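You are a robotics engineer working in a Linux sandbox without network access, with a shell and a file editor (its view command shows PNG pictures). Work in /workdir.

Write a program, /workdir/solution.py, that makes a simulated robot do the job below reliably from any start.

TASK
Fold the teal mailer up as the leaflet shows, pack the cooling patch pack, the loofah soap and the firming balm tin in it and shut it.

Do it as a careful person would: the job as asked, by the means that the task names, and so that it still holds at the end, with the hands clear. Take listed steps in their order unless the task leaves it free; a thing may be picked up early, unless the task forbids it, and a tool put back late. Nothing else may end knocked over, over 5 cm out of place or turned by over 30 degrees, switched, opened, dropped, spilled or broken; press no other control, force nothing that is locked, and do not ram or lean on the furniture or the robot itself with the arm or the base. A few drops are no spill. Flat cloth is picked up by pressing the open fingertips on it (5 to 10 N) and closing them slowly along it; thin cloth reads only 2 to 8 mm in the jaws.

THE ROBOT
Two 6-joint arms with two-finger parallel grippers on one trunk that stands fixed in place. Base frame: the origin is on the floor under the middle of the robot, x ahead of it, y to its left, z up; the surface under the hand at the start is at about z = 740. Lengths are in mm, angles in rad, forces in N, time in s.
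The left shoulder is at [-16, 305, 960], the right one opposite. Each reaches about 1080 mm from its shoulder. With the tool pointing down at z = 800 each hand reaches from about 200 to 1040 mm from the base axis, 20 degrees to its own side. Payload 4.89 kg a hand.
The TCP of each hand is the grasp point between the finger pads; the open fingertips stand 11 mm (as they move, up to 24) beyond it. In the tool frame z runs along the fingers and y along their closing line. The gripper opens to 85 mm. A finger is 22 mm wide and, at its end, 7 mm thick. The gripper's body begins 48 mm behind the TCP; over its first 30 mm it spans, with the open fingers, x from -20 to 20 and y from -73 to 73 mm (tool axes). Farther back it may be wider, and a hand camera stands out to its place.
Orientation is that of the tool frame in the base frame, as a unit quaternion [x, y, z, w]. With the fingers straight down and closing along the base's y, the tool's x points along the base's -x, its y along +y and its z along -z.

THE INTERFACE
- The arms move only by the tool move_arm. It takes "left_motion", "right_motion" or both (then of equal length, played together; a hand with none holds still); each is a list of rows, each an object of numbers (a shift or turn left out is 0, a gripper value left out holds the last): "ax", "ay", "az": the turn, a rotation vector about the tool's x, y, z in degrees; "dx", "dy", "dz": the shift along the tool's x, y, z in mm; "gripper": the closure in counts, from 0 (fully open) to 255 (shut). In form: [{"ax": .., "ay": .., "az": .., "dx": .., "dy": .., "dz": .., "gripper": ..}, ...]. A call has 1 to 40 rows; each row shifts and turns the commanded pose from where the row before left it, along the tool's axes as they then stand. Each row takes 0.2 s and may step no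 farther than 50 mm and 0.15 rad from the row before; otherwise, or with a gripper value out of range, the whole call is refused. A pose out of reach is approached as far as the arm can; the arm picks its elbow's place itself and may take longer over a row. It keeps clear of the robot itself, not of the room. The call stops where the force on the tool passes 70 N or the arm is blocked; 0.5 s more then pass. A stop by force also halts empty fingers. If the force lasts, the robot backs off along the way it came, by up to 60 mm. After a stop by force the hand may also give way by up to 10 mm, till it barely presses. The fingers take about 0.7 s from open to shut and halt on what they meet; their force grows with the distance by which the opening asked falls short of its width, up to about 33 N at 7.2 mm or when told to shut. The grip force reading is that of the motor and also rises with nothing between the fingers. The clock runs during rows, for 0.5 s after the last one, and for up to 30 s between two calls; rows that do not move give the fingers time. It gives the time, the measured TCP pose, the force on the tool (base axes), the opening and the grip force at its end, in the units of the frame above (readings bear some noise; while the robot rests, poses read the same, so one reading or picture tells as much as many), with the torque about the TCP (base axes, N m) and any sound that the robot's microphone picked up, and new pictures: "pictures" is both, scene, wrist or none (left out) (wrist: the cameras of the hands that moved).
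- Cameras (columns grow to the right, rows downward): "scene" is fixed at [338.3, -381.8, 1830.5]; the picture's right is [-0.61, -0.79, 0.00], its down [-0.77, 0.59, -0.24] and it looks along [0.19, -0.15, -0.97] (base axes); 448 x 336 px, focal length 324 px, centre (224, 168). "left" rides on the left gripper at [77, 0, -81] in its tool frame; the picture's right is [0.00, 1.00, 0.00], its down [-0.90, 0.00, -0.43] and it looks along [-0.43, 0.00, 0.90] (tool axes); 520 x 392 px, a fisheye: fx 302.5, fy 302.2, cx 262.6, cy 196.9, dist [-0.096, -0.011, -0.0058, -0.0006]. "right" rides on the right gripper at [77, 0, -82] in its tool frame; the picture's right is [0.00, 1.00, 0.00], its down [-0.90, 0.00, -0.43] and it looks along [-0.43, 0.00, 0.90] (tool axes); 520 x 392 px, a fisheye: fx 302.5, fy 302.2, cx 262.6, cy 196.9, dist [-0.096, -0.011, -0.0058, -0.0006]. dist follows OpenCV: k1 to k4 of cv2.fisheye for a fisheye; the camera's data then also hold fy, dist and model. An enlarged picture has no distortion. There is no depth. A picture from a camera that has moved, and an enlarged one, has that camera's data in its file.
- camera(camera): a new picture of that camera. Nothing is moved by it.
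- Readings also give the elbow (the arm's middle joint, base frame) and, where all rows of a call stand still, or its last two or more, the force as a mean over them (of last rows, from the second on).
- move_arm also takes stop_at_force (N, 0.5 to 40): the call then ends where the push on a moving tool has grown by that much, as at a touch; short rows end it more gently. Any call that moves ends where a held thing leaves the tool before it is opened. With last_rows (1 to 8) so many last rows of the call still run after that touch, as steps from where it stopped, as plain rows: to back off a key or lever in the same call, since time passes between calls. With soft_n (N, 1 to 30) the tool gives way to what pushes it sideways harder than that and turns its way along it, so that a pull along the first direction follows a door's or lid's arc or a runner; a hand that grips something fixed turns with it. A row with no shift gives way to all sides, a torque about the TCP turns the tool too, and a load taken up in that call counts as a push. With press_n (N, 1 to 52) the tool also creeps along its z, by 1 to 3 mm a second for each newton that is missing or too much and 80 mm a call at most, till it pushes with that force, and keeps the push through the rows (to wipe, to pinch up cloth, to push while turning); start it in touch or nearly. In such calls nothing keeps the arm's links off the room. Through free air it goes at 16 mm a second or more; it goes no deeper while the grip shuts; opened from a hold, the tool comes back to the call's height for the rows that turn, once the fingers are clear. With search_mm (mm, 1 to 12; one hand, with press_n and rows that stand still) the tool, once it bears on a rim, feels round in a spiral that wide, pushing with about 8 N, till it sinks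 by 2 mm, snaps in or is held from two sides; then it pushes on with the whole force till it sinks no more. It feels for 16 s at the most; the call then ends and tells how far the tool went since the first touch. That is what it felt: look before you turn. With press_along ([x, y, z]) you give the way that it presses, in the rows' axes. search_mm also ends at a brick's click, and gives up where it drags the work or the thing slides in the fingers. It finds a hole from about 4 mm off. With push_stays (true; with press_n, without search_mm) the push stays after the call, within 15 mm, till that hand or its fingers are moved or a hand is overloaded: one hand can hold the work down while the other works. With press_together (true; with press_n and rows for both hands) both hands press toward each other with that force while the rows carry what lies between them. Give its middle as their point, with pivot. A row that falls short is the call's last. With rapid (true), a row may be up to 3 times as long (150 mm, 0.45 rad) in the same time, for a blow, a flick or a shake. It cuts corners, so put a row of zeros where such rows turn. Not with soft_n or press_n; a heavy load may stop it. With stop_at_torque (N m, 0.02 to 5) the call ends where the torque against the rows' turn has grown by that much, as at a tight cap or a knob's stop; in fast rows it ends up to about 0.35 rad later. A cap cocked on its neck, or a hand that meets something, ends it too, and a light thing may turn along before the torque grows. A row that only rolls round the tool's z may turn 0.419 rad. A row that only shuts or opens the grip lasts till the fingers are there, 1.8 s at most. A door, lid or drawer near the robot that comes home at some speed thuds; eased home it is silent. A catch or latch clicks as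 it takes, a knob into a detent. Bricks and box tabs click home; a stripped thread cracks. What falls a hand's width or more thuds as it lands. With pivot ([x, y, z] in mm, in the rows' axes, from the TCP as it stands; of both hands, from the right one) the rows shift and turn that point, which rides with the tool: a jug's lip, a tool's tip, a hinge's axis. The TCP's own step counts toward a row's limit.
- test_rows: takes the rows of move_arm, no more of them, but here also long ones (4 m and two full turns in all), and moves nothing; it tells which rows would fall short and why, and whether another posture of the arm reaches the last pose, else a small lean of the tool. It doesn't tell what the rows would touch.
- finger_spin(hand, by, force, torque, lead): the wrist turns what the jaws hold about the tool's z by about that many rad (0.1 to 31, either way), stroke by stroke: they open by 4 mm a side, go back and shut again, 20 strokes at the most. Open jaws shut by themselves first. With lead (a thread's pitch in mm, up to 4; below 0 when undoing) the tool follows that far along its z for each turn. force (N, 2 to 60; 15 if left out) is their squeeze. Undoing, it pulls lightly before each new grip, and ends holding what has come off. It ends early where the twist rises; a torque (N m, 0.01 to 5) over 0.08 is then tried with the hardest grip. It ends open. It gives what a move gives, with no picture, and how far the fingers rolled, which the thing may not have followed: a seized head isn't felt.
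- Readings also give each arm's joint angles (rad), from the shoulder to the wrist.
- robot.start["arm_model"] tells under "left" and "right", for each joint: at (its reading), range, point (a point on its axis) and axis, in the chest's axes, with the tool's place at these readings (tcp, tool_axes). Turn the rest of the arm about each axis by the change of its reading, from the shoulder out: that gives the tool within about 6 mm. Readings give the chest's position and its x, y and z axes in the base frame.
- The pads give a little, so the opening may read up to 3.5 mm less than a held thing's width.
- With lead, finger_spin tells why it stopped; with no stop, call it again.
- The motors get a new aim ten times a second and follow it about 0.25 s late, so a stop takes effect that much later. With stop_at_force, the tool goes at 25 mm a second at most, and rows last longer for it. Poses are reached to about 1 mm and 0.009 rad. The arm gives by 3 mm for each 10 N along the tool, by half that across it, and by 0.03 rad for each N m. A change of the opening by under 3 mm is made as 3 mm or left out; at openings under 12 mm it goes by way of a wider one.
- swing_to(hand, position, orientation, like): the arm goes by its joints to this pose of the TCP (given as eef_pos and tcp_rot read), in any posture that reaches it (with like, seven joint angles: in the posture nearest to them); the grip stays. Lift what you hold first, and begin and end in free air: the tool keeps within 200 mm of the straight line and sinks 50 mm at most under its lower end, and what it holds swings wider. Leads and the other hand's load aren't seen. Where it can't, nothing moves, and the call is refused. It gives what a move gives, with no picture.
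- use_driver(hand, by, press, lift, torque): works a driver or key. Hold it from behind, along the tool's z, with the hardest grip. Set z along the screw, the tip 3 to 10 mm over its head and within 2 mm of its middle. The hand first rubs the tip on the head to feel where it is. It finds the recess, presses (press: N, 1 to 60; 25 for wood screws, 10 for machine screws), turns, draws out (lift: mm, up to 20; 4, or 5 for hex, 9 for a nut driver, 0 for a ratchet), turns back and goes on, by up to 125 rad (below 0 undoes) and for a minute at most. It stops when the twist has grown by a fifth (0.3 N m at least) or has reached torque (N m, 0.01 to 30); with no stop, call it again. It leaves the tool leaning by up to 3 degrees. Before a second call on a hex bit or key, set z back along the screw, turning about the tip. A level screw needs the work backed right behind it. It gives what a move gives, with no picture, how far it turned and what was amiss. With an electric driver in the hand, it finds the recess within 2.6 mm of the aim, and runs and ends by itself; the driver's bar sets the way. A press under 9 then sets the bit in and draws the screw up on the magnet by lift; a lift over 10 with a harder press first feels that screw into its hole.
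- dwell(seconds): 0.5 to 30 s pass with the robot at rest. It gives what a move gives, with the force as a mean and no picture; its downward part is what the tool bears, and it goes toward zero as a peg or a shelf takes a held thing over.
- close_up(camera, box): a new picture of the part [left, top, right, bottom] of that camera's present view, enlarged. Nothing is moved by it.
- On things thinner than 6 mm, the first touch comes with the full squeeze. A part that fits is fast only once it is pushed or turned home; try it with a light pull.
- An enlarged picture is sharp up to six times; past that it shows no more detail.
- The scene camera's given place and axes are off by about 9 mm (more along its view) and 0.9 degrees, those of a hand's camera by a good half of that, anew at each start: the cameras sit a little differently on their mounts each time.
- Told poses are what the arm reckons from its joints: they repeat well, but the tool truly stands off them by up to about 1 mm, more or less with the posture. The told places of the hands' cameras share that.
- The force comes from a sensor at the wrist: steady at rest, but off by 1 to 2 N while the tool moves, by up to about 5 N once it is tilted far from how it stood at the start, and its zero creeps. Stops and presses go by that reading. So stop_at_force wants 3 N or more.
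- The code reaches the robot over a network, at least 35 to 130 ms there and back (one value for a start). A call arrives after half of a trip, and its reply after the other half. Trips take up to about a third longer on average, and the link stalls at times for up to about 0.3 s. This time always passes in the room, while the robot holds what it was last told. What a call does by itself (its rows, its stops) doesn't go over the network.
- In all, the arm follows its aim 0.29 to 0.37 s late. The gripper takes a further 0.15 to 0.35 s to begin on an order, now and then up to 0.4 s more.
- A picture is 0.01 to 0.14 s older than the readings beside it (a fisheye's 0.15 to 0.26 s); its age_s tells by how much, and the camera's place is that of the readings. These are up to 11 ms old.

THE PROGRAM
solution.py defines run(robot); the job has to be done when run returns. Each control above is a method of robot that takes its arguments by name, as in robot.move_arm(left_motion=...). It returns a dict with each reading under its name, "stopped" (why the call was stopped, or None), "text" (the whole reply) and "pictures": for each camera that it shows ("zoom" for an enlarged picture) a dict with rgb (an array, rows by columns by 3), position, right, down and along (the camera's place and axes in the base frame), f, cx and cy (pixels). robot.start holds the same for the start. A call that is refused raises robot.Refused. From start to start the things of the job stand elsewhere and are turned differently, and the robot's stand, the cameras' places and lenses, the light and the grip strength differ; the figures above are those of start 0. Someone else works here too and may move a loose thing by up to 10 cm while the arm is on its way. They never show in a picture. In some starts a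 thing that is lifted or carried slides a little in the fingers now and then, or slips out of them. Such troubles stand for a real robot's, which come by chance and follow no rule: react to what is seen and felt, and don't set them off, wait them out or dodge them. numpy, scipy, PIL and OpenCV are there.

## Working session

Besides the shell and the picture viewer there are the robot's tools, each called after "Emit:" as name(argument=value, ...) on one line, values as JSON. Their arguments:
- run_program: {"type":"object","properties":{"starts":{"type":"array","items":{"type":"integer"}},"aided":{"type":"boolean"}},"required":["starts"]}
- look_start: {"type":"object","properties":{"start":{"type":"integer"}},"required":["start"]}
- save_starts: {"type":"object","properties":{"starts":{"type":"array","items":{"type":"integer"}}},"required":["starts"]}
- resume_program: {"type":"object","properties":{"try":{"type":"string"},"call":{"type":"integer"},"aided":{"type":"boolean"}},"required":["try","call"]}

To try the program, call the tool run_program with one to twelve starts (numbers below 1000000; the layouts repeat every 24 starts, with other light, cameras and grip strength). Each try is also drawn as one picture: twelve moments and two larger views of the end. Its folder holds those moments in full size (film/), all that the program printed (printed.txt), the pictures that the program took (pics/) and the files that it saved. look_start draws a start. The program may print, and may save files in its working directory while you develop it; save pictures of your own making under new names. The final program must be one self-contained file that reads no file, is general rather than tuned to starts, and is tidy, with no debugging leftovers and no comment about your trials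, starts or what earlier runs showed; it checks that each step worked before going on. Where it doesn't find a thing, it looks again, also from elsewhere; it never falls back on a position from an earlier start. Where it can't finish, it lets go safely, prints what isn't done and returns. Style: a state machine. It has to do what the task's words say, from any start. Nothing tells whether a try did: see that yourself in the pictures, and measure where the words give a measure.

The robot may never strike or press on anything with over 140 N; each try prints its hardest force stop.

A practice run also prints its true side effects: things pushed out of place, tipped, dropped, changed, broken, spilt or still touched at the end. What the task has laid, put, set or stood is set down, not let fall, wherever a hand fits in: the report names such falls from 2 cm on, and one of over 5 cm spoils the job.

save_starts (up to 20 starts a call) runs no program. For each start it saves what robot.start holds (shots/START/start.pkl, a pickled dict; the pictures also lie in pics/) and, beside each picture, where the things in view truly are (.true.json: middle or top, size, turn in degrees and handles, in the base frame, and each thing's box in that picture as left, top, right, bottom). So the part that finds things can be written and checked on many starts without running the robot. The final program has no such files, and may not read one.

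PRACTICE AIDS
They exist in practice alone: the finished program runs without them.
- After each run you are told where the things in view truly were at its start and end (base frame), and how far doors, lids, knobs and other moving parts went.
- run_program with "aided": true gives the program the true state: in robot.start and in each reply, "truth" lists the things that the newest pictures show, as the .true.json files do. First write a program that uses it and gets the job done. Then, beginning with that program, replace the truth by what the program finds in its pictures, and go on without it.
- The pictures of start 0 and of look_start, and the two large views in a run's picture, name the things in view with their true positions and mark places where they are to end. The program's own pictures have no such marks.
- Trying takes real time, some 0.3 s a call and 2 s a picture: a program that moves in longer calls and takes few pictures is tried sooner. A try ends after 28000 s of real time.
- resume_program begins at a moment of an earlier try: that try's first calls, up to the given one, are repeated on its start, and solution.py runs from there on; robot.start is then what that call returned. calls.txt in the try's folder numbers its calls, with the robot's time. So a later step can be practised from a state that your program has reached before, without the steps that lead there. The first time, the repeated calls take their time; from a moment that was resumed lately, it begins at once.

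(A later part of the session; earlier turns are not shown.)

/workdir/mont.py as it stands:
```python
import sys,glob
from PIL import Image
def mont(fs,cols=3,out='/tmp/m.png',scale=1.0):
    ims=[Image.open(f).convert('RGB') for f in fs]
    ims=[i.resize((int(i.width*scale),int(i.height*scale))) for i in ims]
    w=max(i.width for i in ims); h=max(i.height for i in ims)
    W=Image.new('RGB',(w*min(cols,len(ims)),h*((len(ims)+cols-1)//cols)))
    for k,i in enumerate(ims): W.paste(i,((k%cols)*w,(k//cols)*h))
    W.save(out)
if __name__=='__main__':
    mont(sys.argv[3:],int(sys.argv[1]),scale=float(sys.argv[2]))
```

```bash
cd /workdir; cat dev/a_motion.py dev/b_card.py
```

```text
import cv2
import numpy as np
from scipy.spatial.transform import Rotation

# ---------------------------------------------------------------- geometry
UP = np.array([0.0, 0.0, 1.0])
TOOL_DOWN = np.diag([-1.0, 1.0, -1.0])
TIP = 24.0                     # shut fingertips beyond the TCP
TIP_HALF = (11.0, 7.5)         # half sizes of the shut fingertips along the tool's x and y
SHUT, OPEN = 255, 0


def sin(degrees):
    return np.sin(np.radians(degrees))


def cos(degrees):
    return np.cos(np.radians(degrees))


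def wrap(degrees, period=360.0):
    return (degrees + period / 2) % period - period / 2


def turn(axis, degrees):
    return Rotation.from_rotvec(np.radians(degrees) * np.asarray(axis, float)).as_matrix()


def attitude(lean=(0.0, 0.0), spin=0.0):
    """Tool pointing down, spun about the vertical, its back end then leaned along `lean` (degrees)."""
    return turn((-lean[1], lean[0], 0.0), 1.0) @ turn(UP, spin) @ TOOL_DOWN


def lean_and_spin(rot):
    """The inverse of attitude, as one vector."""
    back = -rot[:, 2]
    flat = np.hypot(back[0], back[1])
    lean = back[:2] * np.degrees(np.arctan2(flat, back[2])) / max(flat, 1e-9)
    rest = turn((-lean[1], lean[0], 0.0), -1.0) @ rot @ TOOL_DOWN
    return np.array([lean[0], lean[1], np.degrees(np.arctan2(rest[1, 0], rest[0, 0]))])


def span(start, end, step):
    """Values after `start` up to `end`, at most `step` apart."""
    return np.linspace(start, end, max(1, int(np.ceil(abs(end - start) / step))) + 1)[1:]


class Frame:
    """A level frame: its origin in the base frame and the heading of its x axis."""

    def __init__(self, origin, yaw):
        self.origin = np.array(origin, float)
        self.yaw = float(yaw)
        self.rot = turn(UP, yaw)

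    def point(self, *p):
        return self.origin + np.asarray(p if len(p) == 3 else p[0], float) @ self.rot.T

    def local(self, p):
        return (np.asarray(p, float) - self.origin) @ self.rot

    def pose(self, p, tool):
        return self.point(p), self.rot @ tool


def tool(lean_x=0.0, lean_y=0.0, spin=0.0):
    """An attitude in the mailer's frame. At spin 0 the jaws close along x and the camera is in front."""
    return attitude((lean_x, lean_y), spin + 90.0)


def against(point, normal, rot):
    """Where the shut fingertips' middle is when they touch a face at about `point`."""
    normal = np.asarray(normal, float)
    return np.asarray(point, float) + normal * (np.abs(normal @ rot[:, :2]) @ TIP_HALF)


# ---------------------------------------------------------------- arms
class Hand:
    """One arm. It keeps the commanded pose of the shut fingertips, from which all rows are reckoned."""

    def __init__(self, arms, name, side):
        self.arms, self.name, self.side = arms, name, side
        self.axis = np.array([60.0, -420.0 * side, 960.0])
        self.sync()

    def read(self, what):
        return self.arms.last[f"{self.name}_{what}"]

    def measured(self):
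        rot = Rotation.from_quat(self.read("tcp_rot")).as_matrix()
        return np.array(self.read("eef_pos")) + TIP * rot[:, 2], rot

    def force(self):
        return np.array(self.read("wrist_force"))

    def sync(self):
        self.tip, self.rot = self.measured()

    def stretch(self, tip, rot):
        """Distance from shoulder to wrist that a pose takes; the straight arm has 817."""
        wrist = tip - (242.0 + TIP) * rot[:, 2] - self.axis
        out = np.sqrt(max(wrist[0] ** 2 + wrist[1] ** 2 - 133.0 ** 2, 1.0))
        heading = np.arctan2(wrist[1], wrist[0]) - np.arctan2(-133.0, out)
        tilt = np.arctan2(rot[0, 2] * np.cos(heading) + rot[1, 2] * np.sin(heading), -rot[2, 2])
        return np.hypot(out - 100.0 * np.cos(tilt), wrist[2] - 100.0 * np.sin(tilt))

    def angles(self, tip, rot):
        """Lean and spin of a pose, the spin counted so that the wrist stays within its range."""
        angles, out = lean_and_spin(rot), tip - 266.0 * rot[:, 2] - self.axis
        neutral = np.degrees(np.arctan2(out[1], out[0]))
        angles[2] = neutral + wrap(angles[2] - neutral)
        return angles

    def poses(self, path, step, angle):
        """The path's waypoints (tip, attitude or None) cut into poses one row apart."""
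        tip, rot, out = self.tip, self.rot, []
        for goal, goal_rot in path:
            goal_rot = rot if goal_rot is None else goal_rot
            a, b = self.angles(tip, rot), self.angles(goal, goal_rot)
            count = max(1, int(np.ceil(max(np.linalg.norm(goal - tip) / step, np.linalg.norm(b - a) / angle))))
            for t in np.arange(1, count + 1) / count:
                between = a + t * (b - a)
                out.append((tip + t * (goal - tip), attitude(between[:2], between[2])))
            tip, rot = out[-1]
        return out

    def rows(self, poses, grip):
        rows = []
        for tip, rot in poses:
            shift = (tip - TIP * rot[:, 2] - self.tip + TIP * self.rot[:, 2]) @ self.rot
            twist = Rotation.from_matrix(self.rot.T @ rot).as_rotvec(degrees=True)
            rows.append(dict(zip(("dx", "dy", "dz", "ax", "ay", "az"), map(float, (*shift, *twist)))))
            self.tip, self.rot = tip, rot
        if grip is not None:
            rows[0]["gripper"] = int(grip)
        return rows

    def move(self, path, grip=None, **options):
        return self.arms.move({self: path}, {self: grip}, **options)

    def shift(self, by, **options):
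        return self.move([(self.tip + by, None)], **options)

    def set_grip(self, grip, rows=5):
        return self.move([(self.tip, None)] * rows, grip=grip)

    def touch(self, by, force=4.0, step=2.0):
        """Moves by at most `by`; tells whether the tool met something on the way."""
        stopped = self.shift(by, step=step, stop_at_force=force)
        self.sync()
        return bool(stopped)

    def press(self, force):
        """Creeps down till it pushes with `force`, and keeps the push."""
        self.move([(self.tip, None)] * 5, press_n=force, push_stays=True,
                  press_along=[float(v) for v in -UP @ self.rot])
        tip = self.measured()[0]
        self.tip = np.array([self.tip[0], self.tip[1], tip[2] - 0.3 * self.force()[2]])


class Arms:
    def __init__(self, robot):
        self.robot = robot
        self.last = dict(robot.start)
        self.left, self.right = Hand(self, "left", -1), Hand(self, "right", 1)
        self.both = (self.left, self.right)

    def on(self, side):
        return self.right if side > 0 else self.left

    def note(self, reply):
        self.last.update(reply)
        return reply

    def move(self, paths, grips=None, step=40.0, angle=7.0, **options):
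        """Plays one path for each hand together. Returns why it was stopped, or None."""
        poses = {hand: hand.poses(path, step, angle) for hand, path in paths.items()}
        count = max(map(len, poses.values()))
        for first in range(0, count, 40):
            motions = {}
            for hand, own in poses.items():
                own = (own + own[-1:] * (count - len(own)))[first:first + 40]
                motions[hand.name + "_motion"] = hand.rows(own, (grips or {}).get(hand))
            stopped = self.note(self.robot.move_arm(**motions, **options))["stopped"]
            if stopped:
                for hand in paths:
                    hand.sync()
                return stopped
        return None

    def can_reach(self, paths):
        """Whether the hands could follow these paths (of equal length) together."""
        motions = {}
        for hand, path in paths.items():
            commanded = hand.tip, hand.rot
            motions[hand.name + "_motion"] = hand.rows(path, None)
            hand.tip, hand.rot = commanded
        return "short" not in self.robot.test_rows(**motions)["text"]

    def wait(self, seconds):
        self.note(self.robot.dwell(seconds=seconds))


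# ---------------------------------------------------------------- the mailer
# Its frame: origin on the table under the middle of the base, y toward the lid, x to the right.
CARD = 3.0                     # thickness
HINGE_Z = CARD / 2
HALF_DEPTH, WALL = 56.5, 61.0  # from the middle to the front and back creases; height of the walls
SIDE_X, TOP, INNER = 93.2, 6.7, 59.0
EAR_X, WING_X = 90.0, 82.0
LID, FLAP = 110.0, 56.0
HALF_OUTLINE = [
    (0, -107.5), (7, -110.4), (10, -117.5), (91, -117.5), (91, -116), (118, -114), (142.3, -100), (142.3, -58.3),
    (155, -58.3), (155, -55.5), (220, -51.7), (220, 51.7), (155, 55.5), (155, 58.3), (142.3, 58.3), (142.3, 100),
    (118, 114), (91, 116), (91, 118), (83, 120), (96, 124.5), (107.7, 133.5), (122.7, 150), (134.2, 166.8),
    (134.2, 203.5), (83, 221), (83, 227.8), (77.5, 227.8), (77.5, 262), (75.5, 272), (71, 278), (64, 282.3),
    (55, 283.5)]
OUTLINE = np.array(HALF_OUTLINE + [(-x, y) for x, y in HALF_OUTLINE[:0:-1]], float)
```

```bash
cd /workdir; cat dev/d_fold.py dev/z_dev.py
```

```text
# ---------------------------------------------------------------- folding
def hold_down(hand, box, x, y, rot, force):
    """Pins the card to the table with the shut fingertips."""
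    spot = against((x, y, CARD), UP, rot)
    hand.move([box.pose(spot + 90 * UP, rot), box.pose(spot + 6 * UP, rot)], grip=SHUT)
    hand.sync()
    hand.press(force)


def let_go(hand, height=90.0):
    hand.shift(25 * UP, step=12)
    hand.sync()
    hand.shift((height - 12) * UP)


def front_wall_path(x, lean, angles):
    """Fingertip places that carry the front wall round its crease; first its edge rides on the finger's side."""
    back, ramp = np.array([0, -sin(lean), cos(lean)]), np.array([0, cos(lean), sin(lean)])
    places = []
    for a in angles:
        along, outward = np.array([0, -cos(a), sin(a)]), np.array([0, -sin(a), -cos(a)])
        edge = np.array([x, -HALF_DEPTH, HINGE_Z]) + WALL * along + HINGE_Z * outward
        corner = edge - 17 * (back if a < 90 - lean else along)
        places.append(corner - TIP_HALF[0] * ramp - 2 * outward)
    return places


def raise_front(arms, box, worker, lean, spin):
    holder, s = arms.on(-worker.side), worker.side
    rot = tool(0, -lean, spin)
    path = front_wall_path(25 * s, lean, [0, *span(0, 134, 6)])
    clear = path[0] + [0, -22, 0]
    worker.move([box.pose(clear + 90 * UP, rot)], grip=SHUT)
    hold_down(holder, box, 10 * s, 22, tool(-28 * s, 5, -90 * s), 45)
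    worker.move([box.pose(clear, rot)], step=25)
    return rot, path


def counts(width):
    return int(np.clip(round(255 * (1 - width / 85.3)), 0, 255))


def on_front_wall(box, hand, pitch=0.0, lift=0.0):
    """The pose of a hand that grips the front wall, the blank tipped up about its front crease and lifted."""
    angle = REST - pitch
    tip = np.array([0, -HALF_DEPTH - 24 * cos(angle), HINGE_Z + 24 * sin(angle) + lift])
    return box.pose(tip, tool(0, angle - 90, 90 * hand.side))


def grip_front_wall(box, hand):
    hand.move([on_front_wall(box, hand, lift=70)], grip=counts(45))
    hand.move([on_front_wall(box, hand)], step=25)
    hand.set_grip(SHUT)


def release_front_wall(box, hand):
    hand.set_grip(counts(35))
    hand.move([on_front_wall(box, hand, lift=70)])


def behind_lid(box, side, angle):
    """The pose of a finger that bears the lid by its flap, at this angle round the back crease."""
    rot = tool(side * np.interp(angle, (22, 60), (65, 55)), 0, -90 * side)
    along, outward = np.array([0, cos(angle), sin(angle)]), np.array([0, sin(angle), -cos(angle)])
    return box.pose(np.array([60 * side, HALF_DEPTH, HINGE_Z]) + 200 * along + 14 * outward, rot)


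def hold_side(hand, box):
    hold_down(hand, box, 135 * hand.side, -5, tool(38 * hand.side, 0, 90 * hand.side), 25)


def ear_pose(box, side, end, angle, clear=0.0):
    """The pose of a finger on the outer face of an ear (end: -1 front, 1 back) folded by this angle."""
    rot = tool(45 * side, 0, 90 * side)
    along, outward = np.array([side * cos(angle), -end * sin(angle), 0]), np.array([side * sin(angle), end * cos(angle), 0])
    touch = np.array([EAR_X * side, end * (HALF_DEPTH + 3), 18]) + 35 * along + (HINGE_Z + clear) * outward
    return box.pose(against(touch, outward, rot), rot)


def drawn_back(pose, by):
    return pose[0] - by * pose[1][:, 2], pose[1]


REST = 80.0


def drag(hand, box, goal):
    """Slides the mailer along the table by its front wall."""
    grip_front_wall(box, hand)
    turned = wrap(goal.yaw - box.yaw)
    between = [Frame(box.origin + t * (goal.origin - box.origin), box.yaw + t * turned) for t in span(0, 1, 0.25)]
    hand.move([on_front_wall(frame, hand, lift=1.0) for frame in between], step=15, angle=4)
    release_front_wall(goal, hand)


def wall_grip(box, hand, angle=REST, lift=0.0, roll=0.0):
    """The pose of a hand that grips the front wall near its own end, out of the other hand's way."""
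    tip = np.array([30 * hand.side, -HALF_DEPTH - 26 * cos(angle), HINGE_Z + 26 * sin(angle) + lift])
    return box.pose(tip, turn((1, 0, 0), 90 - angle) @ tool((25 + roll) * hand.side, 0, 90 * hand.side))


def under_side(box, side, angle):
    """The pose of a finger that bears a side's three panels, at this angle round their first crease."""
    lean, spin, y = (np.interp(angle, (15, 45, 100), v) for v in ((55, 55, 30), (90, 90, 0), (-36, -25, -12)))
    rot = tool(lean * side, 0, spin * side)
    along, outward = np.array([side * cos(angle), 0, sin(angle)]), np.array([side * sin(angle), 0, -cos(angle)])
    tip = np.array([SIDE_X * side, y, HINGE_Z]) + 108 * along + 12 * outward
    return box.pose([tip[0], y, max(tip[2], 13)], rot)


def reach_of_tips(width):
    """How far the fingertips stand behind their shut place at this opening."""
    return 57 * (1 - np.sqrt(1 - (max(width / 2 - 5, 0) / 57) ** 2))


def over_side(box, side, x, z, lean, width):
    """The pose of a hand whose inner pad ends at (x, z)."""
    rot = tool(lean * side)
    outward = np.array([side * cos(lean), 0, -sin(lean)])
    return box.pose(np.array([x * side, -12, z]) + width / 2 * outward + reach_of_tips(width) * rot[:, 2], rot)


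def behind_wall(box, side, angle, radius=54.0):
    """The pose of a finger on the outer face of the back wall."""
    rot = tool(22 * side, 25, 90 * side)
    along, outward = np.array([0, cos(angle), sin(angle)]), np.array([0, sin(angle), -cos(angle)])
    touch = np.array([-10 * side, HALF_DEPTH, HINGE_Z]) + radius * along + HINGE_Z * outward
    return box.pose(against(touch, outward, rot), rot)

# ---------------------------------------------------------------- dev helpers
import time
np.set_printoptions(precision=1,suppress=True,linewidth=200)
class Dev:
    def __init__(s,arms):
        s.a=arms; s.T={}; s.t0=time.time()
        old=arms.note
        def note(r):
            s.take(r)
            if r.get('stopped'): print('   STOP',r['stopped'])
            t=r.get('text','')
            for l in t.split('\n'):
                if any(k in l.lower() for k in('sound','click','thud','short','crack','heard')): print('   TXT',l[:200])
            return old(r)
        arms.note=note; s.take(arms.robot.start)
    def take(s,r):
        for t in r.get('truth') or []: s.T[t['name'].replace('teal mailer ','')]=t
    def look(s,*cams):
        for c in cams or ('scene',): s.a.note(s.a.robot.camera(camera=c))
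    def zoom(s,F,half=55,at=(0,30,30)):
        cam=s.a.note(s.a.robot.camera(camera='scene'))['pictures']['scene']
        d=F.point(*at)-cam['position']; c=np.array([d@cam['right'],d@cam['down']])/(d@cam['along'])*cam['f']+[cam['cx'],cam['cy']]
        s.a.note(s.a.robot.close_up(camera='scene',box=[int(max(0,c[0]-half*4/3)),int(max(0,c[1]-half)),int(min(447,c[0]+half*4/3)),int(min(335,c[1]+half))]))
    def frame(s):
        m=s.T['teal mailer']; return Frame([m['centre'][0],m['centre'][1],740.0],m['yaw'])
    def angles(s,tag=''):
        sh=lambda k:''.join(w[0] for w in k.split()).upper()
        m=s.T['teal mailer']
        print(f"{tag} t={s.a.last['clock']:.0f}",' '.join(f"{sh(k)}={v['now']:.0f}" for k,v in sorted(s.T.items()) if 'now' in v and abs(v['now'])>0.5),m['centre'],m['yaw'],m['tilt'])
    def hand(s,h,F,tag=''):
        print(f"  {tag} {h.name} tip={F.local(h.measured()[0])} cmd={F.local(h.tip)} F={h.force()@F.rot} w={h.read('grip_width')} st={h.stretch(h.tip,h.rot):.0f}")
```

```bash
cd /workdir; for f in t2 t3 t4 t6 t8 t9 x1 x3; do echo "#### $f"; cat dev/$f.py; done; cat dev/c_slide.py
```

```text
#### t2
def slide_to(arms,D,S,G,near=18):
    for i in range(7):
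        F=D.frame(); m=S.miss(flat(F.origin),heading(F.yaw),G); D.angles('miss %.0f'%m)
        if m<near: break
        plan=S.plan(F,G,12)
        if plan is None: break
        push(arms,D,S,F,plan); D.look()
def _run(robot):
    arms=Arms(robot); D=Dev(arms); D.look(); T=Frame([193,417,740],-45)
    S=Slider(arms,T,[(440,560),(340,480)])
    slide_to(arms,D,S,Frame(T.point(425,82,0),-45))
    F=D.frame(); print(T.local(F.origin)); W,H=arms.right,arms.left
    print(robot.test_rows(left_motion=[{'dz':1}])['text'])
    rot,path=raise_front(arms,F,W,30,0); D.hand(H,F)
    for i in range(0,len(path),4):
        W.move([F.pose(p,rot) for p in path[i:i+4]],step=8,pictures='wrist'); D.hand(W,F,i); D.angles()
    arms.wait(7)
    W.move([F.pose(p,rot) for p in path[-3:10:-3]]+[F.pose((25,-130,90),rot)],step=12); W.sync()
    let_go(H); D.look('right','scene'); D.angles('rest')
#### t3
def back(arms,D,F,W):
    H=arms.on(-W.side); s=W.side
    grip_front_wall(F,H); D.hand(H,F,'grip')
    start=behind_lid(F,s,10); out=(start[0]+F.rot@np.array([110*s,0,10]),start[1])
    arms.move({W:[(out[0]+UP*80,out[1]),out]},{W:SHUT})
    H.move([on_front_wall(F,H,15,15),on_front_wall(F,H,30,30)],step=15,angle=5); D.look(); D.angles('lifted'); print(D.T['lid']['centre'],D.T['tuck flap']['centre']); D.hand(H,F)
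    W.move([start],step=25)
    H.move([on_front_wall(F,H,15,15),on_front_wall(F,H,5,1)],step=10,angle=4); D.look(); D.angles('lowered'); D.hand(H,F)
    release_front_wall(F,H)
    hold_down(H,F,-25*s,-20,tool(-20*s,-10,0),30); D.hand(H,F); D.look(); D.angles('held')
    W.move([behind_lid(F,s,a) for a in span(10,95,6)],step=25); D.look(); D.angles('95'); D.hand(W,F)
    W.move([behind_lid(F,s,a) for a in span(95,42,8)],step=30); D.look(); D.angles('42')
    let_go(H,110); hold_side(H,F); D.hand(H,F)
    W.move([behind_lid(F,s,a) for a in span(42,140,7)],step=25); D.look(); D.angles('140'); D.hand(W,F)
    arms.wait(7)
    W.move([behind_lid(F,s,a) for a in span(140,74,8)],step=30); W.move([drawn_back((W.tip,W.rot),120)]); D.look(); D.angles('rest')
def ears(arms,D,F,W):
    s=W.side
    for e in (-1,1):
        first=ear_pose(F,s,e,0,16)
        W.move([drawn_back(first,110),first],grip=SHUT)
        W.move([ear_pose(F,s,e,a) for a in span(-10,140,10)],step=10)
        arms.wait(4)
        W.move([ear_pose(F,s,e,a) for a in span(140,60,16)]+[drawn_back(ear_pose(F,s,e,60),110)],step=25,pictures='wrist'); D.angles('rest')
def _run(robot):
    arms=Arms(robot); D=Dev(arms); D.look(); F=D.frame(); L,R=arms.both
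    back(arms,D,F,L); F=D.frame()
    ears(arms,D,F,L); let_go(R); D.look(); F=D.frame(); hold_side(L,F); ears(arms,D,F,R); let_go(L); D.zoom(F); D.angles()
#### t4
def seesaw(arms,D,F,T):
    W,H=arms.left,arms.right; s=-1
    corner=np.array([28,-HALF_DEPTH-WALL+12,CARD]); lever=-T.local(F.point(corner))[1]; print('lever',lever)
    rot=tool(0,0,90); tip=corner-[0,7.5,0]
    start=behind_lid(F,s,10); out=(start[0]+F.rot@np.array([100*s,0,10]),start[1])
    arms.move({W:[(out[0]+UP*80,out[1]),out],H:[F.pose(tip+UP*80,rot),F.pose(tip+UP*8,rot)]},{W:SHUT,H:SHUT})
    H.move([F.pose(tip-UP*(lever*0.42+1.5),rot)],step=4); D.look(); D.angles('tipped'); print(D.T['tuck flap']['centre']); D.hand(H,F)
    W.move([start],step=25)
    H.move([F.pose(tip+UP*5,rot)],step=4)
    H.shift(UP*40)
    hold_down(H,F,25,-15,tool(20,-10,0),30); D.look(); D.angles('held')
    W.move([behind_lid(F,s,a) for a in span(10,100,6)],step=25); D.look(); D.angles('100'); D.hand(W,F)
    W.move([behind_lid(F,s,a) for a in span(100,42,8)],step=30); W.move([drawn_back((W.tip,W.rot),60)]); D.look(); D.angles('42')
    let_go(H,50)
    W.move([F.pose((-180,-40,200),tool(-20,0,0))])
    F=D.frame(); rot,path=raise_front(arms,F,W,30,0)
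    W.move([F.pose(p,rot) for p in path],step=8,pictures='wrist'); D.hand(W,F); D.angles()
    arms.wait(7)
    W.move([F.pose(p,rot) for p in path[-3:10:-3]]+[F.pose((-25,-130,90),rot)],step=12); W.sync()
    let_go(H); D.look('left','scene'); D.angles('rest')
def run(robot):
    arms=Arms(robot); D=Dev(arms); D.look(); T=Frame([193,417,740],-45)
    S=Slider(arms,T,[(440,560),(340,480)])
    slide_to(arms,D,S,Frame(T.point(440,72,0),-45),12)
    F=D.frame(); print(T.local(F.origin)); seesaw(arms,D,F,T)
#### t6
def side(arms,D,F,W):
    s=W.side; H=arms.on(-s)
    start=under_side(F,s,8); out=(start[0]+F.rot@np.array([45*s,0,0]),start[1])
    arms.move({H:[drawn_back(wall_grip(F,H),90)],W:[(out[0]+UP*70,out[1]),out]},{H:counts(45),W:SHUT})
    H.move([wall_grip(F,H)],step=25); H.set_grip(SHUT)
    H.move([wall_grip(F,H,lift=25,roll=7)],step=10); D.look(W.name); D.angles('lifted')
    W.move([start],step=15)
    H.move([wall_grip(F,H,87,10),wall_grip(F,H,87,-4)],step=12); D.look(W.name); D.angles('lowered'); D.hand(H,F)
    W.move([under_side(F,s,a) for a in span(8,100,7)],step=15); D.look('scene',H.name); D.angles('100'); D.hand(W,F); D.hand(H,F)
    W.move([over_side(F,s,SIDE_X-50*sin(b)+9*cos(b),62.5+50*cos(b)+4*sin(b),30-b/4,0) for b in span(15,65,10)],step=10); D.look(W.name); D.angles('over'); D.hand(W,F)
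    W.move([over_side(F,s,44,82,15,62)],step=5,grip=counts(62)); D.look(W.name); D.angles('open'); D.hand(W,F)
    W.move([over_side(F,s,44,61,12,62)],step=6); D.look(W.name); D.angles('level'); D.hand(W,F)
    W.move([over_side(F,s,45,50,6,52)],step=3,grip=counts(52)); D.look(W.name); D.angles('52'); D.hand(W,F)
    W.move([over_side(F,s,44,34,0,52)],step=6); D.look(W.name); D.angles('down'); D.hand(W,F)
    W.move([over_side(F,s,66,20,0,30)],step=4,grip=counts(30)); D.look(W.name); D.angles('30'); D.hand(W,F)
    W.move([over_side(F,s,85,12,0,10)],step=3,grip=counts(10)); D.look(W.name); D.angles('10'); D.hand(W,F); D.hand(H,F)
    W.set_grip(SHUT); D.hand(W,F)
    W.set_grip(counts(35)); W.shift(UP*110); H.set_grip(counts(35)); H.move([drawn_back((H.tip,H.rot),100)]); D.look(W.name); D.angles('done')
def _run(robot):
    arms=Arms(robot); D=Dev(arms); D.look(); F=D.frame(); L,R=arms.both
    side(arms,D,F,R); D.zoom(F)
#### t8
def back2(arms,D,F,W):
    H=arms.on(-W.side); s=W.side
    start=behind_lid(F,s,24)
    W.move([F.pose((200*s,120,200),tool(35*s,0,0)),drawn_back(start,70)],grip=SHUT)
    hold_down(H,F,-165*s,10,tool(-22*s,10,-90*s),35); W.move([start],step=25)
    W.move([behind_lid(F,s,a) for a in span(24,135,7)],step=25); D.look(); D.angles('135'); D.hand(W,F)
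    W.move([behind_lid(F,s,a) for a in span(135,58,8)],step=30); D.look(); D.angles('rest')
    first=behind_wall(F,s,68); b=F.rot@np.array([0,65.,0])
    W.move([(first[0]+b+F.rot@np.array([80*s,0,40]),first[1]),(first[0]+b,None),first],step=30); D.look(); D.angles('behind')
    W.move([behind_wall(F,s,a) for a in span(68,130,8)]+[behind_wall(F,s,149,54*cos(50)/cos(31))],step=7); D.look(); D.angles('149'); D.hand(W,F)
    arms.wait(8)
    W.move([behind_wall(F,s,a) for a in span(140,76,12)]+[(first[0]+b,None),(first[0]+b+F.rot@np.array([150*s,0,120]),None)],step=20); D.look(); D.angles('rest')
    let_go(H)
def run(robot):
    arms=Arms(robot); D=Dev(arms); D.look(); F=D.frame(); L,R=arms.both
    back2(arms,D,F,L); F=D.frame()
    L.move([F.pose((-250,0,200),tool(0,0,0))])
    drag(R,F,Frame([650,150,740],-70)); D.look(); D.angles('dragged'); F=D.frame()
    hold_side(R,F); ears(arms,D,F,L); let_go(R); hold_side(L,F); ears(arms,D,F,R); let_go(L); D.look(); F=D.frame()
    side(arms,D,F,R); D.zoom(F)
#### t9
def run(robot):
    arms=Arms(robot); D=Dev(arms); F=Frame([653,152,740],-70); H,W=arms.both; s=1
    def go(tag,x,z,lean,w,step=4):
        W.move([over_side(F,s,x,z,lean,w)],step=step,grip=counts(w),pictures='wrist'); D.angles(tag); D.hand(W,F)
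    go('open',44,82,15,62); go('level',44,64,12,62); go('52',45,52,6,52); go('down',44,42,0,52); go('down',44,30,0,52); go('30',66,20,0,30); go('10',85,12,0,10)
    W.set_grip(SHUT); D.look('right'); D.angles('shut'); D.hand(W,F)
    H.set_grip(counts(35)); H.move([drawn_back((H.tip,H.rot),100)]); D.look('right'); D.angles('free')
    r=tool(-40,25,-90)
    H.move([F.pose((-200,60,190),r),F.pose((-150,140,150),r),F.pose((-50,130,100),r)],grip=SHUT); H.move([F.pose((-50,66,85),r)],step=6); D.look('right','left'); D.angles('pushed'); D.hand(H,F); D.hand(W,F)
    W.shift(-UP*6,step=2); D.look('right'); D.angles('lower'); D.hand(W,F)
    H.move([F.pose((-50,130,100),r),F.pose((-180,140,170),r)])
    W.set_grip(counts(35)); W.shift(UP*110); D.look('right'); D.angles('done'); D.zoom(F)
#### x1
CARD=3.0
def counts(width): return int(np.clip(round(255*(1-width/85.3)),0,255))
def carry(arms,D,hand,t,goal):
    c=np.array(t['centre']); spin=wrap(t['yaw'],180); R=attitude(spin=spin)
    p=np.array([c[0],c[1],740.0])
    hand.move([(p+UP*90,R),(p+UP*1,R)],grip=counts(75))
    print('open',hand.read('grip_width'),counts(75))
    for w in (t["size"][1]+2,t["size"][1]-2):
        hand.set_grip(counts(w)); print(counts(w),hand.read('grip_width'),hand.read('grip_force'),hand.force())
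    g=np.array([*goal,740.])
    hand.move([(p+UP*15,R),(g+UP*15,R),(g+UP*2,R)],step=25); print(hand.read('grip_width'),hand.force())
    hand.set_grip(counts(75)); hand.shift(UP*100); hand.sync()
def drag(arms,D,F,G):
    mid=np.array([0,15.,0]); dyaw=wrap(G.yaw-F.yaw)
    arm=turn(UP,-dyaw/2)@np.array([0,-100.,0])
    grips={h:F.local(F.point(mid)+h.side*arm) for h in arms.both}
    rots={h:attitude((0,-15*h.side),-dyaw/2) for h in arms.both}
    rots={h:turn(UP,-dyaw/2)@attitude((0,-15*h.side),0) for h in arms.both}
    arms.move({h:[(F.point(grips[h])+UP*60,rots[h]),(F.point(grips[h])+UP*14,None)] for h in arms.both},{h:SHUT for h in arms.both})
    for h in arms.both:
        h.touch(-UP*20,6); D.hand(h,F,'touch')
    arms.move({h:[(h.tip-UP*7,None)] for h in arms.both})
    z={h:h.tip[2]-740 for h in arms.both}
    for h in arms.both: D.hand(h,F,'pressed')
    paths={h:[] for h in arms.both}
    for t in span(0,1,0.1):
        c=F.point(mid)*(1-t)+G.point(mid)*t; K=Frame(c,F.yaw+t*dyaw)
        for h in arms.both: paths[h].append((K.point(grips[h]-mid)+UP*z[h],turn(UP,t*dyaw)@rots[h]))
    arms.move(paths,step=12)
    for h in arms.both: D.hand(h,G,'dragged')
    arms.move({h:[(h.tip+UP*20,None),(h.tip+UP*120+np.array([0,-100*h.side,0]),None)] for h in arms.both})
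    for h in arms.both: h.sync()
def run(robot):
    arms=Arms(robot); D=Dev(arms); F=D.frame(); L,Rr=arms.both
    carry(arms,D,L,D.T['loofah soap'],(340,480))
    carry(arms,D,L,D.T['cooling patch pack'],(440,560))
    drag(arms,D,F,Frame([579,181,740],-75))
    D.look(); D.angles('drag')
#### x3
def push(arms,D,S,F,plan):
    down,way=S.finger_path(F,*plan)
    hand=min(arms.both,key=lambda h:max(np.abs(way-flat(h.axis)).max(),abs(down-flat(h.axis)))+1000*(np.abs(way-flat(h.axis)).min()<340))
    other=arms.on(-hand.side)
    far=max(np.abs(way-flat(hand.axis)).max(),abs(down-flat(hand.axis)))
    to=flat(hand.axis)-way[len(way)//2]; to/=abs(to); lean=to*np.clip((far-880)/3,0,25)
    R=attitude((lean.real,lean.imag),0)
    park=np.array([450,-430*other.side,950.])
    arms.move({hand:[(solid(down,820),R),(solid(down,752),R)],other:[(park,attitude())]})
    hand.touch(-UP*20,4); z=hand.tip[2]+0.3
    hand.move([(solid(c,z),None) for c in way],step=12)
    back=(way[-2]-way[-1])*0.5
    hand.move([(solid(way[-1]+back,z),None),(solid(way[-1]+back,830),None)]); hand.sync()
    print(' ',hand.name,S.strokes[plan[0]],plan[1],z)
def _place(robot):
    arms=Arms(robot); D=Dev(arms); D.look(); G=Frame([590,210,740],-45)
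    S=Slider(arms,Frame([193,417,740],-45),[(440,560),(340,480)])
    for i in range(6):
        F=D.frame(); m=S.miss(flat(F.origin),heading(F.yaw),G); D.angles('miss %.0f'%m)
        if m<18: break
        t=time.process_time(); plan=S.plan(F,G,12); 
        if plan is None: break
        k,n=plan; print('  plan %.1fs'%(time.process_time()-t),np.round(flat(F.origin)+heading(F.yaw)*S.shifts[k,n]),round(F.yaw+np.angle(S.turns[k,n],deg=True)))
        push(arms,D,S,F,plan); D.look()
    arms.move({h:[G.pose((220*h.side,0,120),tool(20*h.side))] for h in arms.both})
    D.look(); D.angles("end"); return arms,D


# ---------------------------------------------------------------- sliding the blank
FRICTION_MIDDLE, FRICTION_RADIUS = 55j, 140.0
# Hollow corners of the outline: where a fingertip sits, the way it comes in, the ways it can push (degrees).
NOOKS = [(152 - 69j, 135, (100, 120, 140, 160, 175)), (152 + 69j, 225, (185, 200, 220, 240, 260)),
         (122 + 127j, 190, (160, 180, 200, 220, 240)), (88 + 232j, 215, (185, 200, 220, 240))]
NOOKS += [(-seat.conjugate(), 180 - entry, tuple(180 - way for way in ways)) for seat, entry, ways in NOOKS]
STROKE_STEP, STROKE_STEPS = 10.0, 36


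def heading(degrees):
    return np.exp(1j * np.radians(degrees))


def flat(p):
    return complex(p[0], p[1])


def solid(c, z):
    return np.array([c.real, c.imag, z])


class Slider:
    """Plans fingertip pushes on the flat blank. Places in the table's plane are complex numbers."""

    def __init__(self, arms, table, obstacles):
        self.arms, self.table, self.obstacles = arms, table, [flat(p) for p in obstacles]
        self.strokes = [(seat, entry, way) for seat, entry, ways in NOOKS for way in ways]
        self.seats = np.array([[seat] for seat, _, _ in self.strokes])
        ways = heading(np.array([[way] for _, _, way in self.strokes]))
        lever = self.seats - FRICTION_MIDDLE
        spin = (lever.conjugate() * ways).imag / FRICTION_RADIUS ** 2 + 1e-9
        pivot = FRICTION_MIDDLE + 1j * ways / spin
        lengths = STROKE_STEP * np.arange(STROKE_STEPS + 1)
        self.turns = np.exp(1j * np.sign(spin) * lengths / np.abs(self.seats - pivot))
        self.shifts = pivot * (1 - self.turns)
        self.hull = cv2.convexHull(OUTLINE.astype(np.float32))[:, 0] @ np.array([1, 1j])

    def in_table(self, c):
        return (c - flat(self.table.origin)) * heading(-self.table.yaw)

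    def trouble(self, place, facing):
        """How far the blank in these poses is into the back of the table, toward an edge or into a thing."""
        deepest = self.in_table(place[..., None] + facing[..., None] * self.hull).imag.max(-1)
        middle = self.in_table(place + facing * FRICTION_MIDDLE)
        out = [deepest - FREE_DEPTH, 90 - middle.imag, 150 - middle.real]
        return np.array(out + [55 - gap_to_outline((p - place) / facing) for p in self.obstacles]).clip(0)

    def successors(self, place, facing):
        places, facings = place + facing * self.shifts, facing * self.turns
        trouble = self.trouble(places, facings)
        fine = (trouble <= trouble[:, :, :1] + 2).all(0)
        finger = places + facings * self.seats
        depth = self.in_table(finger).imag
        fine &= (depth > 15) & (depth < FREE_DEPTH - 20)
        for p in self.obstacles:
            fine &= np.abs(finger - p) > 85
        reach = [np.abs(finger - flat(hand.axis)) for hand in self.arms.both]
        by_hand = np.logical_and.accumulate([fine & (r > 340) & (r < 930) for r in reach], axis=2)
        by_hand[:, :, 0] = False
        return places, facings, by_hand.any(0)

    @staticmethod
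    def miss(place, facing, goal):
        return np.hypot(np.abs(place - flat(goal.origin)), 3.5 * np.angle(facing / heading(goal.yaw), deg=True))

    def plan(self, now, goal, near):
        """The first push of the shortest series that brings the blank near the goal: (stroke, steps) or None."""
        beam = [(flat(now.origin), heading(now.yaw), None)]
        best = (self.miss(*beam[0][:2], goal) - 3, None)
        for depth in range(5):
            found = []
            for place, facing, first in beam:
                places, facings, fine = self.successors(place, facing)
                miss = self.miss(places, facings, goal)
                found += [(miss[k, n], places[k, n], facings[k, n], first or (k, n)) for k, n in np.argwhere(fine)]
            found.sort(key=lambda node: node[0])
            if found and found[0][0] + 8 * depth < best[0]:
                best = (found[0][0] + 8 * depth, found[0][3])
            if not found or found[0][0] < near:
                break
            cells = {}
            for _, place, facing, first in found:
                cells.setdefault((round(place.real / 35), round(place.imag / 35), round(np.angle(facing) / 0.2)),
                                 (place, facing, first))
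                if len(cells) == 80:
                    break
            beam = list(cells.values())
        return best[1]

    def finger_path(self, now, stroke, steps):
        """Where the fingertip comes down, and its way from the nook on."""
        seat, entry, _ = self.strokes[stroke]
        place, facing = flat(now.origin), heading(now.yaw)
        way = place + facing * (self.shifts[stroke, :steps + 1] + self.turns[stroke, :steps + 1] * seat)
        return place + facing * (seat - 22 * heading(entry)), way


def gap_to_outline(places, cell=4.0, size=320):
    """Distance from places in the mailer's frame to the flat blank."""
    if not hasattr(gap_to_outline, "grid"):
        clear = np.ones((size, size), np.uint8)
        cv2.fillPoly(clear, [np.round(OUTLINE / cell + size / 2).astype(np.int32)], 0)
        gap_to_outline.grid = cv2.distanceTransform(clear, cv2.DIST_L2, 5) * cell
    column, row = (np.clip(np.round(v / cell + size / 2), 0, size - 1).astype(int) for v in (places.real, places.imag))
    return gap_to_outline.grid[row, column]


FREE_DEPTH = 440.0
```

```bash
cd /workdir; ls runs/035_start9 runs/035_start9/pics runs/035_start9/film; cat runs/035_start9/printed.txt; cat shots/9/pics/000_scene.true.json | head -c 5000
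```

```text
runs/035_start9:
calls.txt
film
film.png
pics
printed.txt
solution.py

runs/035_start9/film:
00_245s.png
01_259s.png
02_273s.png
03_289s.png
04_307s.png
05_326s.png
06_326s.png
07_343s.png
08_363s.png
09_385s.png
10_397s.png
11_397s.png

runs/035_start9/pics:
209_right.json
209_right.png
210_right.json
210_right.png
211_right.json
211_right.png
212_right.json
212_right.png
213_right.json
213_right.png
214_right.json
214_right.png
215_right.json
215_right.png
216_right.json
216_right.png
218_right.json
218_right.png
221_right.json
221_right.png
225_right.json
225_right.png
226_left.json
226_left.png
228_right.json
228_right.png
232_right.json
232_right.png
233_scene.json
233_scene.png
234_zoom.json
234_zoom.png
open t=365 BW=77 FW=87 LBE=75 LFE=78 LOW=1 L=1 RBE=87 RFE=88 RIW=2 ROW=81 RWT=26 [653.0, 151.0, 741.0] -70.0 0
   right tip=[ 71.6 -11.9  67.7] cmd=[ 72.3 -12.   67.9] F=[ 0.6 -0.3  0.9] w=62.1 st=661
level t=367 BW=77 FW=87 LBE=75 LFE=78 LOW=1 L=1 RBE=86 RFE=88 RIW=2 ROW=80 RWT=27 [653.0, 152.0, 741.0] -70.0 0
   right tip=[ 73.  -12.1  55.3] cmd=[ 73.  -12.   51.4] F=[ 3.1 -5.  10.9] w=62.9 st=663
52 t=369 BW=77 FW=87 LBE=75 LFE=78 LOW=1 L=1 RBE=89 RFE=89 RIW=1 ROW=87 RWT=23 [653.0, 152.0, 741.0] -70.0 0
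   right tip=[ 70.9 -11.8  54.3] cmd=[ 70.4 -12.   45.3] F=[ 2.8 -7.2 19.4] w=53.1 st=672
down t=370 BW=77 FW=87 LBE=75 LFE=78 LOW=1 L=1 RBE=89 RFE=89 RIW=2 ROW=89 RWT=27 [653.0, 152.0, 741.0] -70.0 0
   right tip=[ 69.5 -11.7  50.8] cmd=[ 70. -12.  38.] F=[ 2.4 -7.2 27. ] w=53.9 st=681
down t=372 BW=77 FW=87 LBE=75 LFE=78 LOW=1 L=1 RBE=89 RFE=89 RIW=5 ROW=87 RWT=29 [653.0, 152.0, 741.0] -70.0 0
   right tip=[ 70.5 -11.2  49.2] cmd=[ 70. -12.  26.] F=[  4.3 -13.4  47.6] w=56.0 st=679
   STOP stopped in row 4 (right hand): the force on the tool passed its limit at 72 N (the readings are from after the stop); the commanded pose is now the measured one
30 t=373 BW=77 FW=87 LBE=75 LFE=78 LOW=1 L=1 RBE=90 RFE=90 ROW=90 RWT=20 [653.0, 153.0, 742.0] -69.0 0
   right tip=[ 79.  -10.   55.3] cmd=[ 79.  -10.   55.3] F=[ 1.5 -2.4  7.1] w=30.7 st=685
   STOP stopped in row 11 (right hand): the force on the tool passed its limit at 77 N (the readings are from after the stop); the commanded pose is now the measured one
10 t=376 BW=77 FW=86 LBE=75 LFE=78 LOW=1 L=1 RBE=90 RFE=90 RIW=-4 ROW=90 RWT=12 [654.0, 156.0, 742.0] -69.0 0
   right tip=[86.5 -7.  58.2] cmd=[86.5 -7.  58.2] F=[2.8 0.3 6.1] w=10.7 st=681
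shut t=378 BW=77 FW=86 LBE=75 LFE=78 LOW=1 L=1 RBE=92 RFE=97 RIW=2 ROW=91 RWT=3 [654.0, 157.0, 742.0] -69.0 0
   right tip=[88.3 -7.  58.8] cmd=[86.5 -7.  58.2] F=[ 6.5 -4.8  9.4] w=5.2 st=681
free t=382 BW=77 FW=80 LBE=75 LFE=78 L=1 RBE=89 RFE=89 RIW=4 ROW=87 RWT=4 [654.0, 163.0, 742.0] -70.0 0
pushed t=388 BW=92 FW=79 LBE=75 LFE=78 LLW=7 L=4 RBE=89 RFE=85 RIW=4 RLW=-13 ROW=72 RWT=18 TF=1 [646.0, 177.0, 742.0] -69.0 0
   left tip=[-53.2  66.8  86.2] cmd=[-50.  66.  85.] F=[-0.6  2.7  2.3] w=0.0 st=579
   right tip=[86.  -7.5 55.9] cmd=[86.5 -7.  58.2] F=[ 0.6 -2.8  0.7] w=4.1 st=681
lower t=390 BW=92 FW=79 LBE=75 LFE=78 LLW=7 L=4 RBE=89 RFE=84 RIW=4 RLW=-12 ROW=71 RWT=19 TF=1 [646.0, 177.0, 742.0] -69.0 0
   right tip=[87.2 -6.9 55.6] cmd=[86.5 -7.  52.2] F=[ 3.  -1.9  9.9] w=4.3 st=680
done t=396 BW=83 FW=78 LBE=75 LFE=78 LLW=1 L=1 RBE=81 RFE=79 RIW=1 RLW=-1 ROW=50 RWT=20 TF=1 [645.0, 187.0, 741.0] -71.0 0
{"time_s": 0.0, "things": [{"name": "teal mailer", "centre": [734.0, 91.0, 741.0], "size": [186.0, 113.0, 3.0], "yaw": -19.0, "tilt": 0, "foot_top_z": [740.0, 743.0], "box": [162, 162, 236, 233]}, {"name": "cooling patch pack", "centre": [563.0, 356.0, 749.0], "size": [75.0, 46.0, 18.0], "yaw": 53.0, "tilt": 0, "foot_top_z": [740.0, 758.0], "box": [76, 192, 102, 223]}, {"name": "teal mailer inside", "top": [735.0, 94.0, 743.0], "size": [142.0, 86.0], "yaw": -19.0}, {"name": "loofah soap", "centre": [419.0, 309.0, 750.0], "size": [66.0, 44.0, 20.0], "yaw": -97.0, "tilt": 0, "foot_top_z": [740.0, 760.0], "box": [60, 248, 90, 275]}, {"name": "firming balm tin", "centre": [1046.0, -174.0, 749.0], "size": [49.0, 49.0, 19.0], "yaw": 58.0, "tilt": 0, "foot_top_z": [740.0, 759.0], "box": [316, 136, 334, 153]}, {"name": "wiring chart", "centre": [768.0, 598.0, 873.0], "size":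 [420.0, 173.0, 265.0], "yaw": 135.0, "tilt": 0, "foot_top_z": [740.0, 1005.0], "box": [0, 67, 132, 158]}, {"name": "teal mailer front wall", "centre": [705.0, 9.0, 741.0], "moves": "turns", "axis": [-0.94, 0.33, 0.0], "pivot": [715.0, 37.0, 741.0], "now": 0.0, "shut_open": [90.0, 0.0], "box": [190, 189, 250, 248]}, {"name": "teal mailer left front ear", "centre": [597.0, 48.0, 741.0], "handles": [[580.0, 58.0, 741.0]], "moves": "turns", "axis": [0.33, 0.94, 0.0], "pivot": [620.0, 38.0, 741.0], "now": -0.0, "shut_open": [90.0, 0.0], "box": [177, 233, 204, 257]}, {"name": "teal mailer left lid wing", "centre": [693.0, 289.0, 741.0], "handles": [[676.0, 306.0, 741.0]], "moves": "turns", "axis": [0.33, 0.94, 0.0], "pivot": [713.0, 279.0, 741.0], "now": 0.0, "shut_open": [90.0, 0.0], "box": [119, 163, 151, 190]}, {"name": "teal mailer right front ear", "centre": [814.0, -28.0, 741.0], "handles": [[834.0, -31.0, 741.0]], "moves": "turns", "axis": [-0.33, -0.94, 0.0], "pivot": [790.0, -22.0, 741.0], "now": -0.0, "shut_open": [90.0, 0.0], "box": [236, 179, 258, 203]}, {"name": "teal mailer tuck flap", "centre": [818.0, 331.0, 741.0], "handles": [[824.0, 349.0, 741.0]], "moves": "turns", "axis": [0.94, -0.33, 0.0], "pivot": [809.0, 305.0, 741.0], "now": -0.0, "shut_open": [90.0, 0.0], "box": [120, 118, 167, 160]}, {"name": "teal mailer left outer wall", "centre": [617.0, 132.0, 741.0], "moves": "turns", "axis": [0.33, 0.94, 0.0], "pivot": [646.0, 122.0, 741.0], "now": -0.0, "shut_open": [90.0, 0.0], "box": [145, 205, 189, 249]}, {"name": "teal mailer left wall top", "centre": [585.0, 143.0, 741.0], "moves": "turns", "axis": [0.33, 0.94, 0.0], "pivot": [588.0, 142.0, 741.0], "now": 0.0, "shut_open": [90.0, 0.0], "box": [145, 220, 171, 249]}, {"name": "teal mailer left back ear",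 "centre": [654.0, 210.0, 741.0], "handles": [[634.0, 212.0, 741.0]], "moves": "turns", "axis": [0.33, 0.94, 0.0], "pivot": [678.0, 203.0, 741.0], "now": 0.0, "shut_open": [90.0, 0.0], "box": [139, 190, 162, 215]}, {"name": "teal mailer lid", "centre": [791.0, 253.0, 741.0], "moves": "turns", "axis": [0.94, -0.33, 0.0], "pivot": [773.0, 202.0, 741.0], "now": -0.0, "shut_open": [90.0, 0.0], "box": [127, 126, 192, 187]}, {"name": "teal mailer right outer wall", "centre": [851.0, 50.0, 741.0], "moves": "turns", "axis": [-0.33, -0.94, 0.0], "pivot": [822.0, 60.0, 741.0], "now": -0.0, "shut_open": [90.0, 0.0], "box": [209, 148, 251, 188]}]}
```

```bash
cd /workdir; python3 mont.py 3 1.0 runs/035_start9/pics/{209,210,211,212,213,214}_right.png; ls pics | head -30; ls runs/031_start9/pics runs/033_start9/pics
```

```text
runs/031_start9/pics:
185_zoom.json
185_zoom.png
186_scene.json
186_scene.png
191_right.json
191_right.png
194_right.json
194_right.png
197_scene.json
197_scene.png
198_left.json
198_left.png
200_right.json
200_right.png
202_right.json
202_right.png
204_right.json
204_right.png
206_right.json
206_right.png
208_right.json
208_right.png
210_right.json
210_right.png
217_right.json
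217_right.png
218_scene.json
218_scene.png
219_zoom.json
219_zoom.png

runs/033_start9/pics:
133_scene.json
133_scene.png
134_scene.json
134_scene.png
141_scene.json
141_scene.png
143_scene.json
143_scene.png
145_scene.json
145_scene.png
147_scene.json
147_scene.png
151_scene.json
151_scene.png
162_scene.json
162_scene.png
166_left.json
166_left.png
169_left.json
169_left.png
171_left.json
171_left.png
173_left.json
173_left.png
180_right.json
180_right.png
183_right.json
183_right.png
185_right.json
185_right.png
187_right.json
187_right.png
191_scene.json
191_scene.png
196_right.json
196_right.png
199_right.json
199_right.png
201_scene.json
201_scene.png
202_left.json
202_left.png
204_right.json
204_right.png
206_right.json
206_right.png
208_right.json
208_right.png
210_right.json
210_right.png
212_right.json
212_right.png
214_right.json
214_right.png
221_right.json
221_right.png
222_scene.json
222_scene.png
223_zoom.json
223_zoom.png
```

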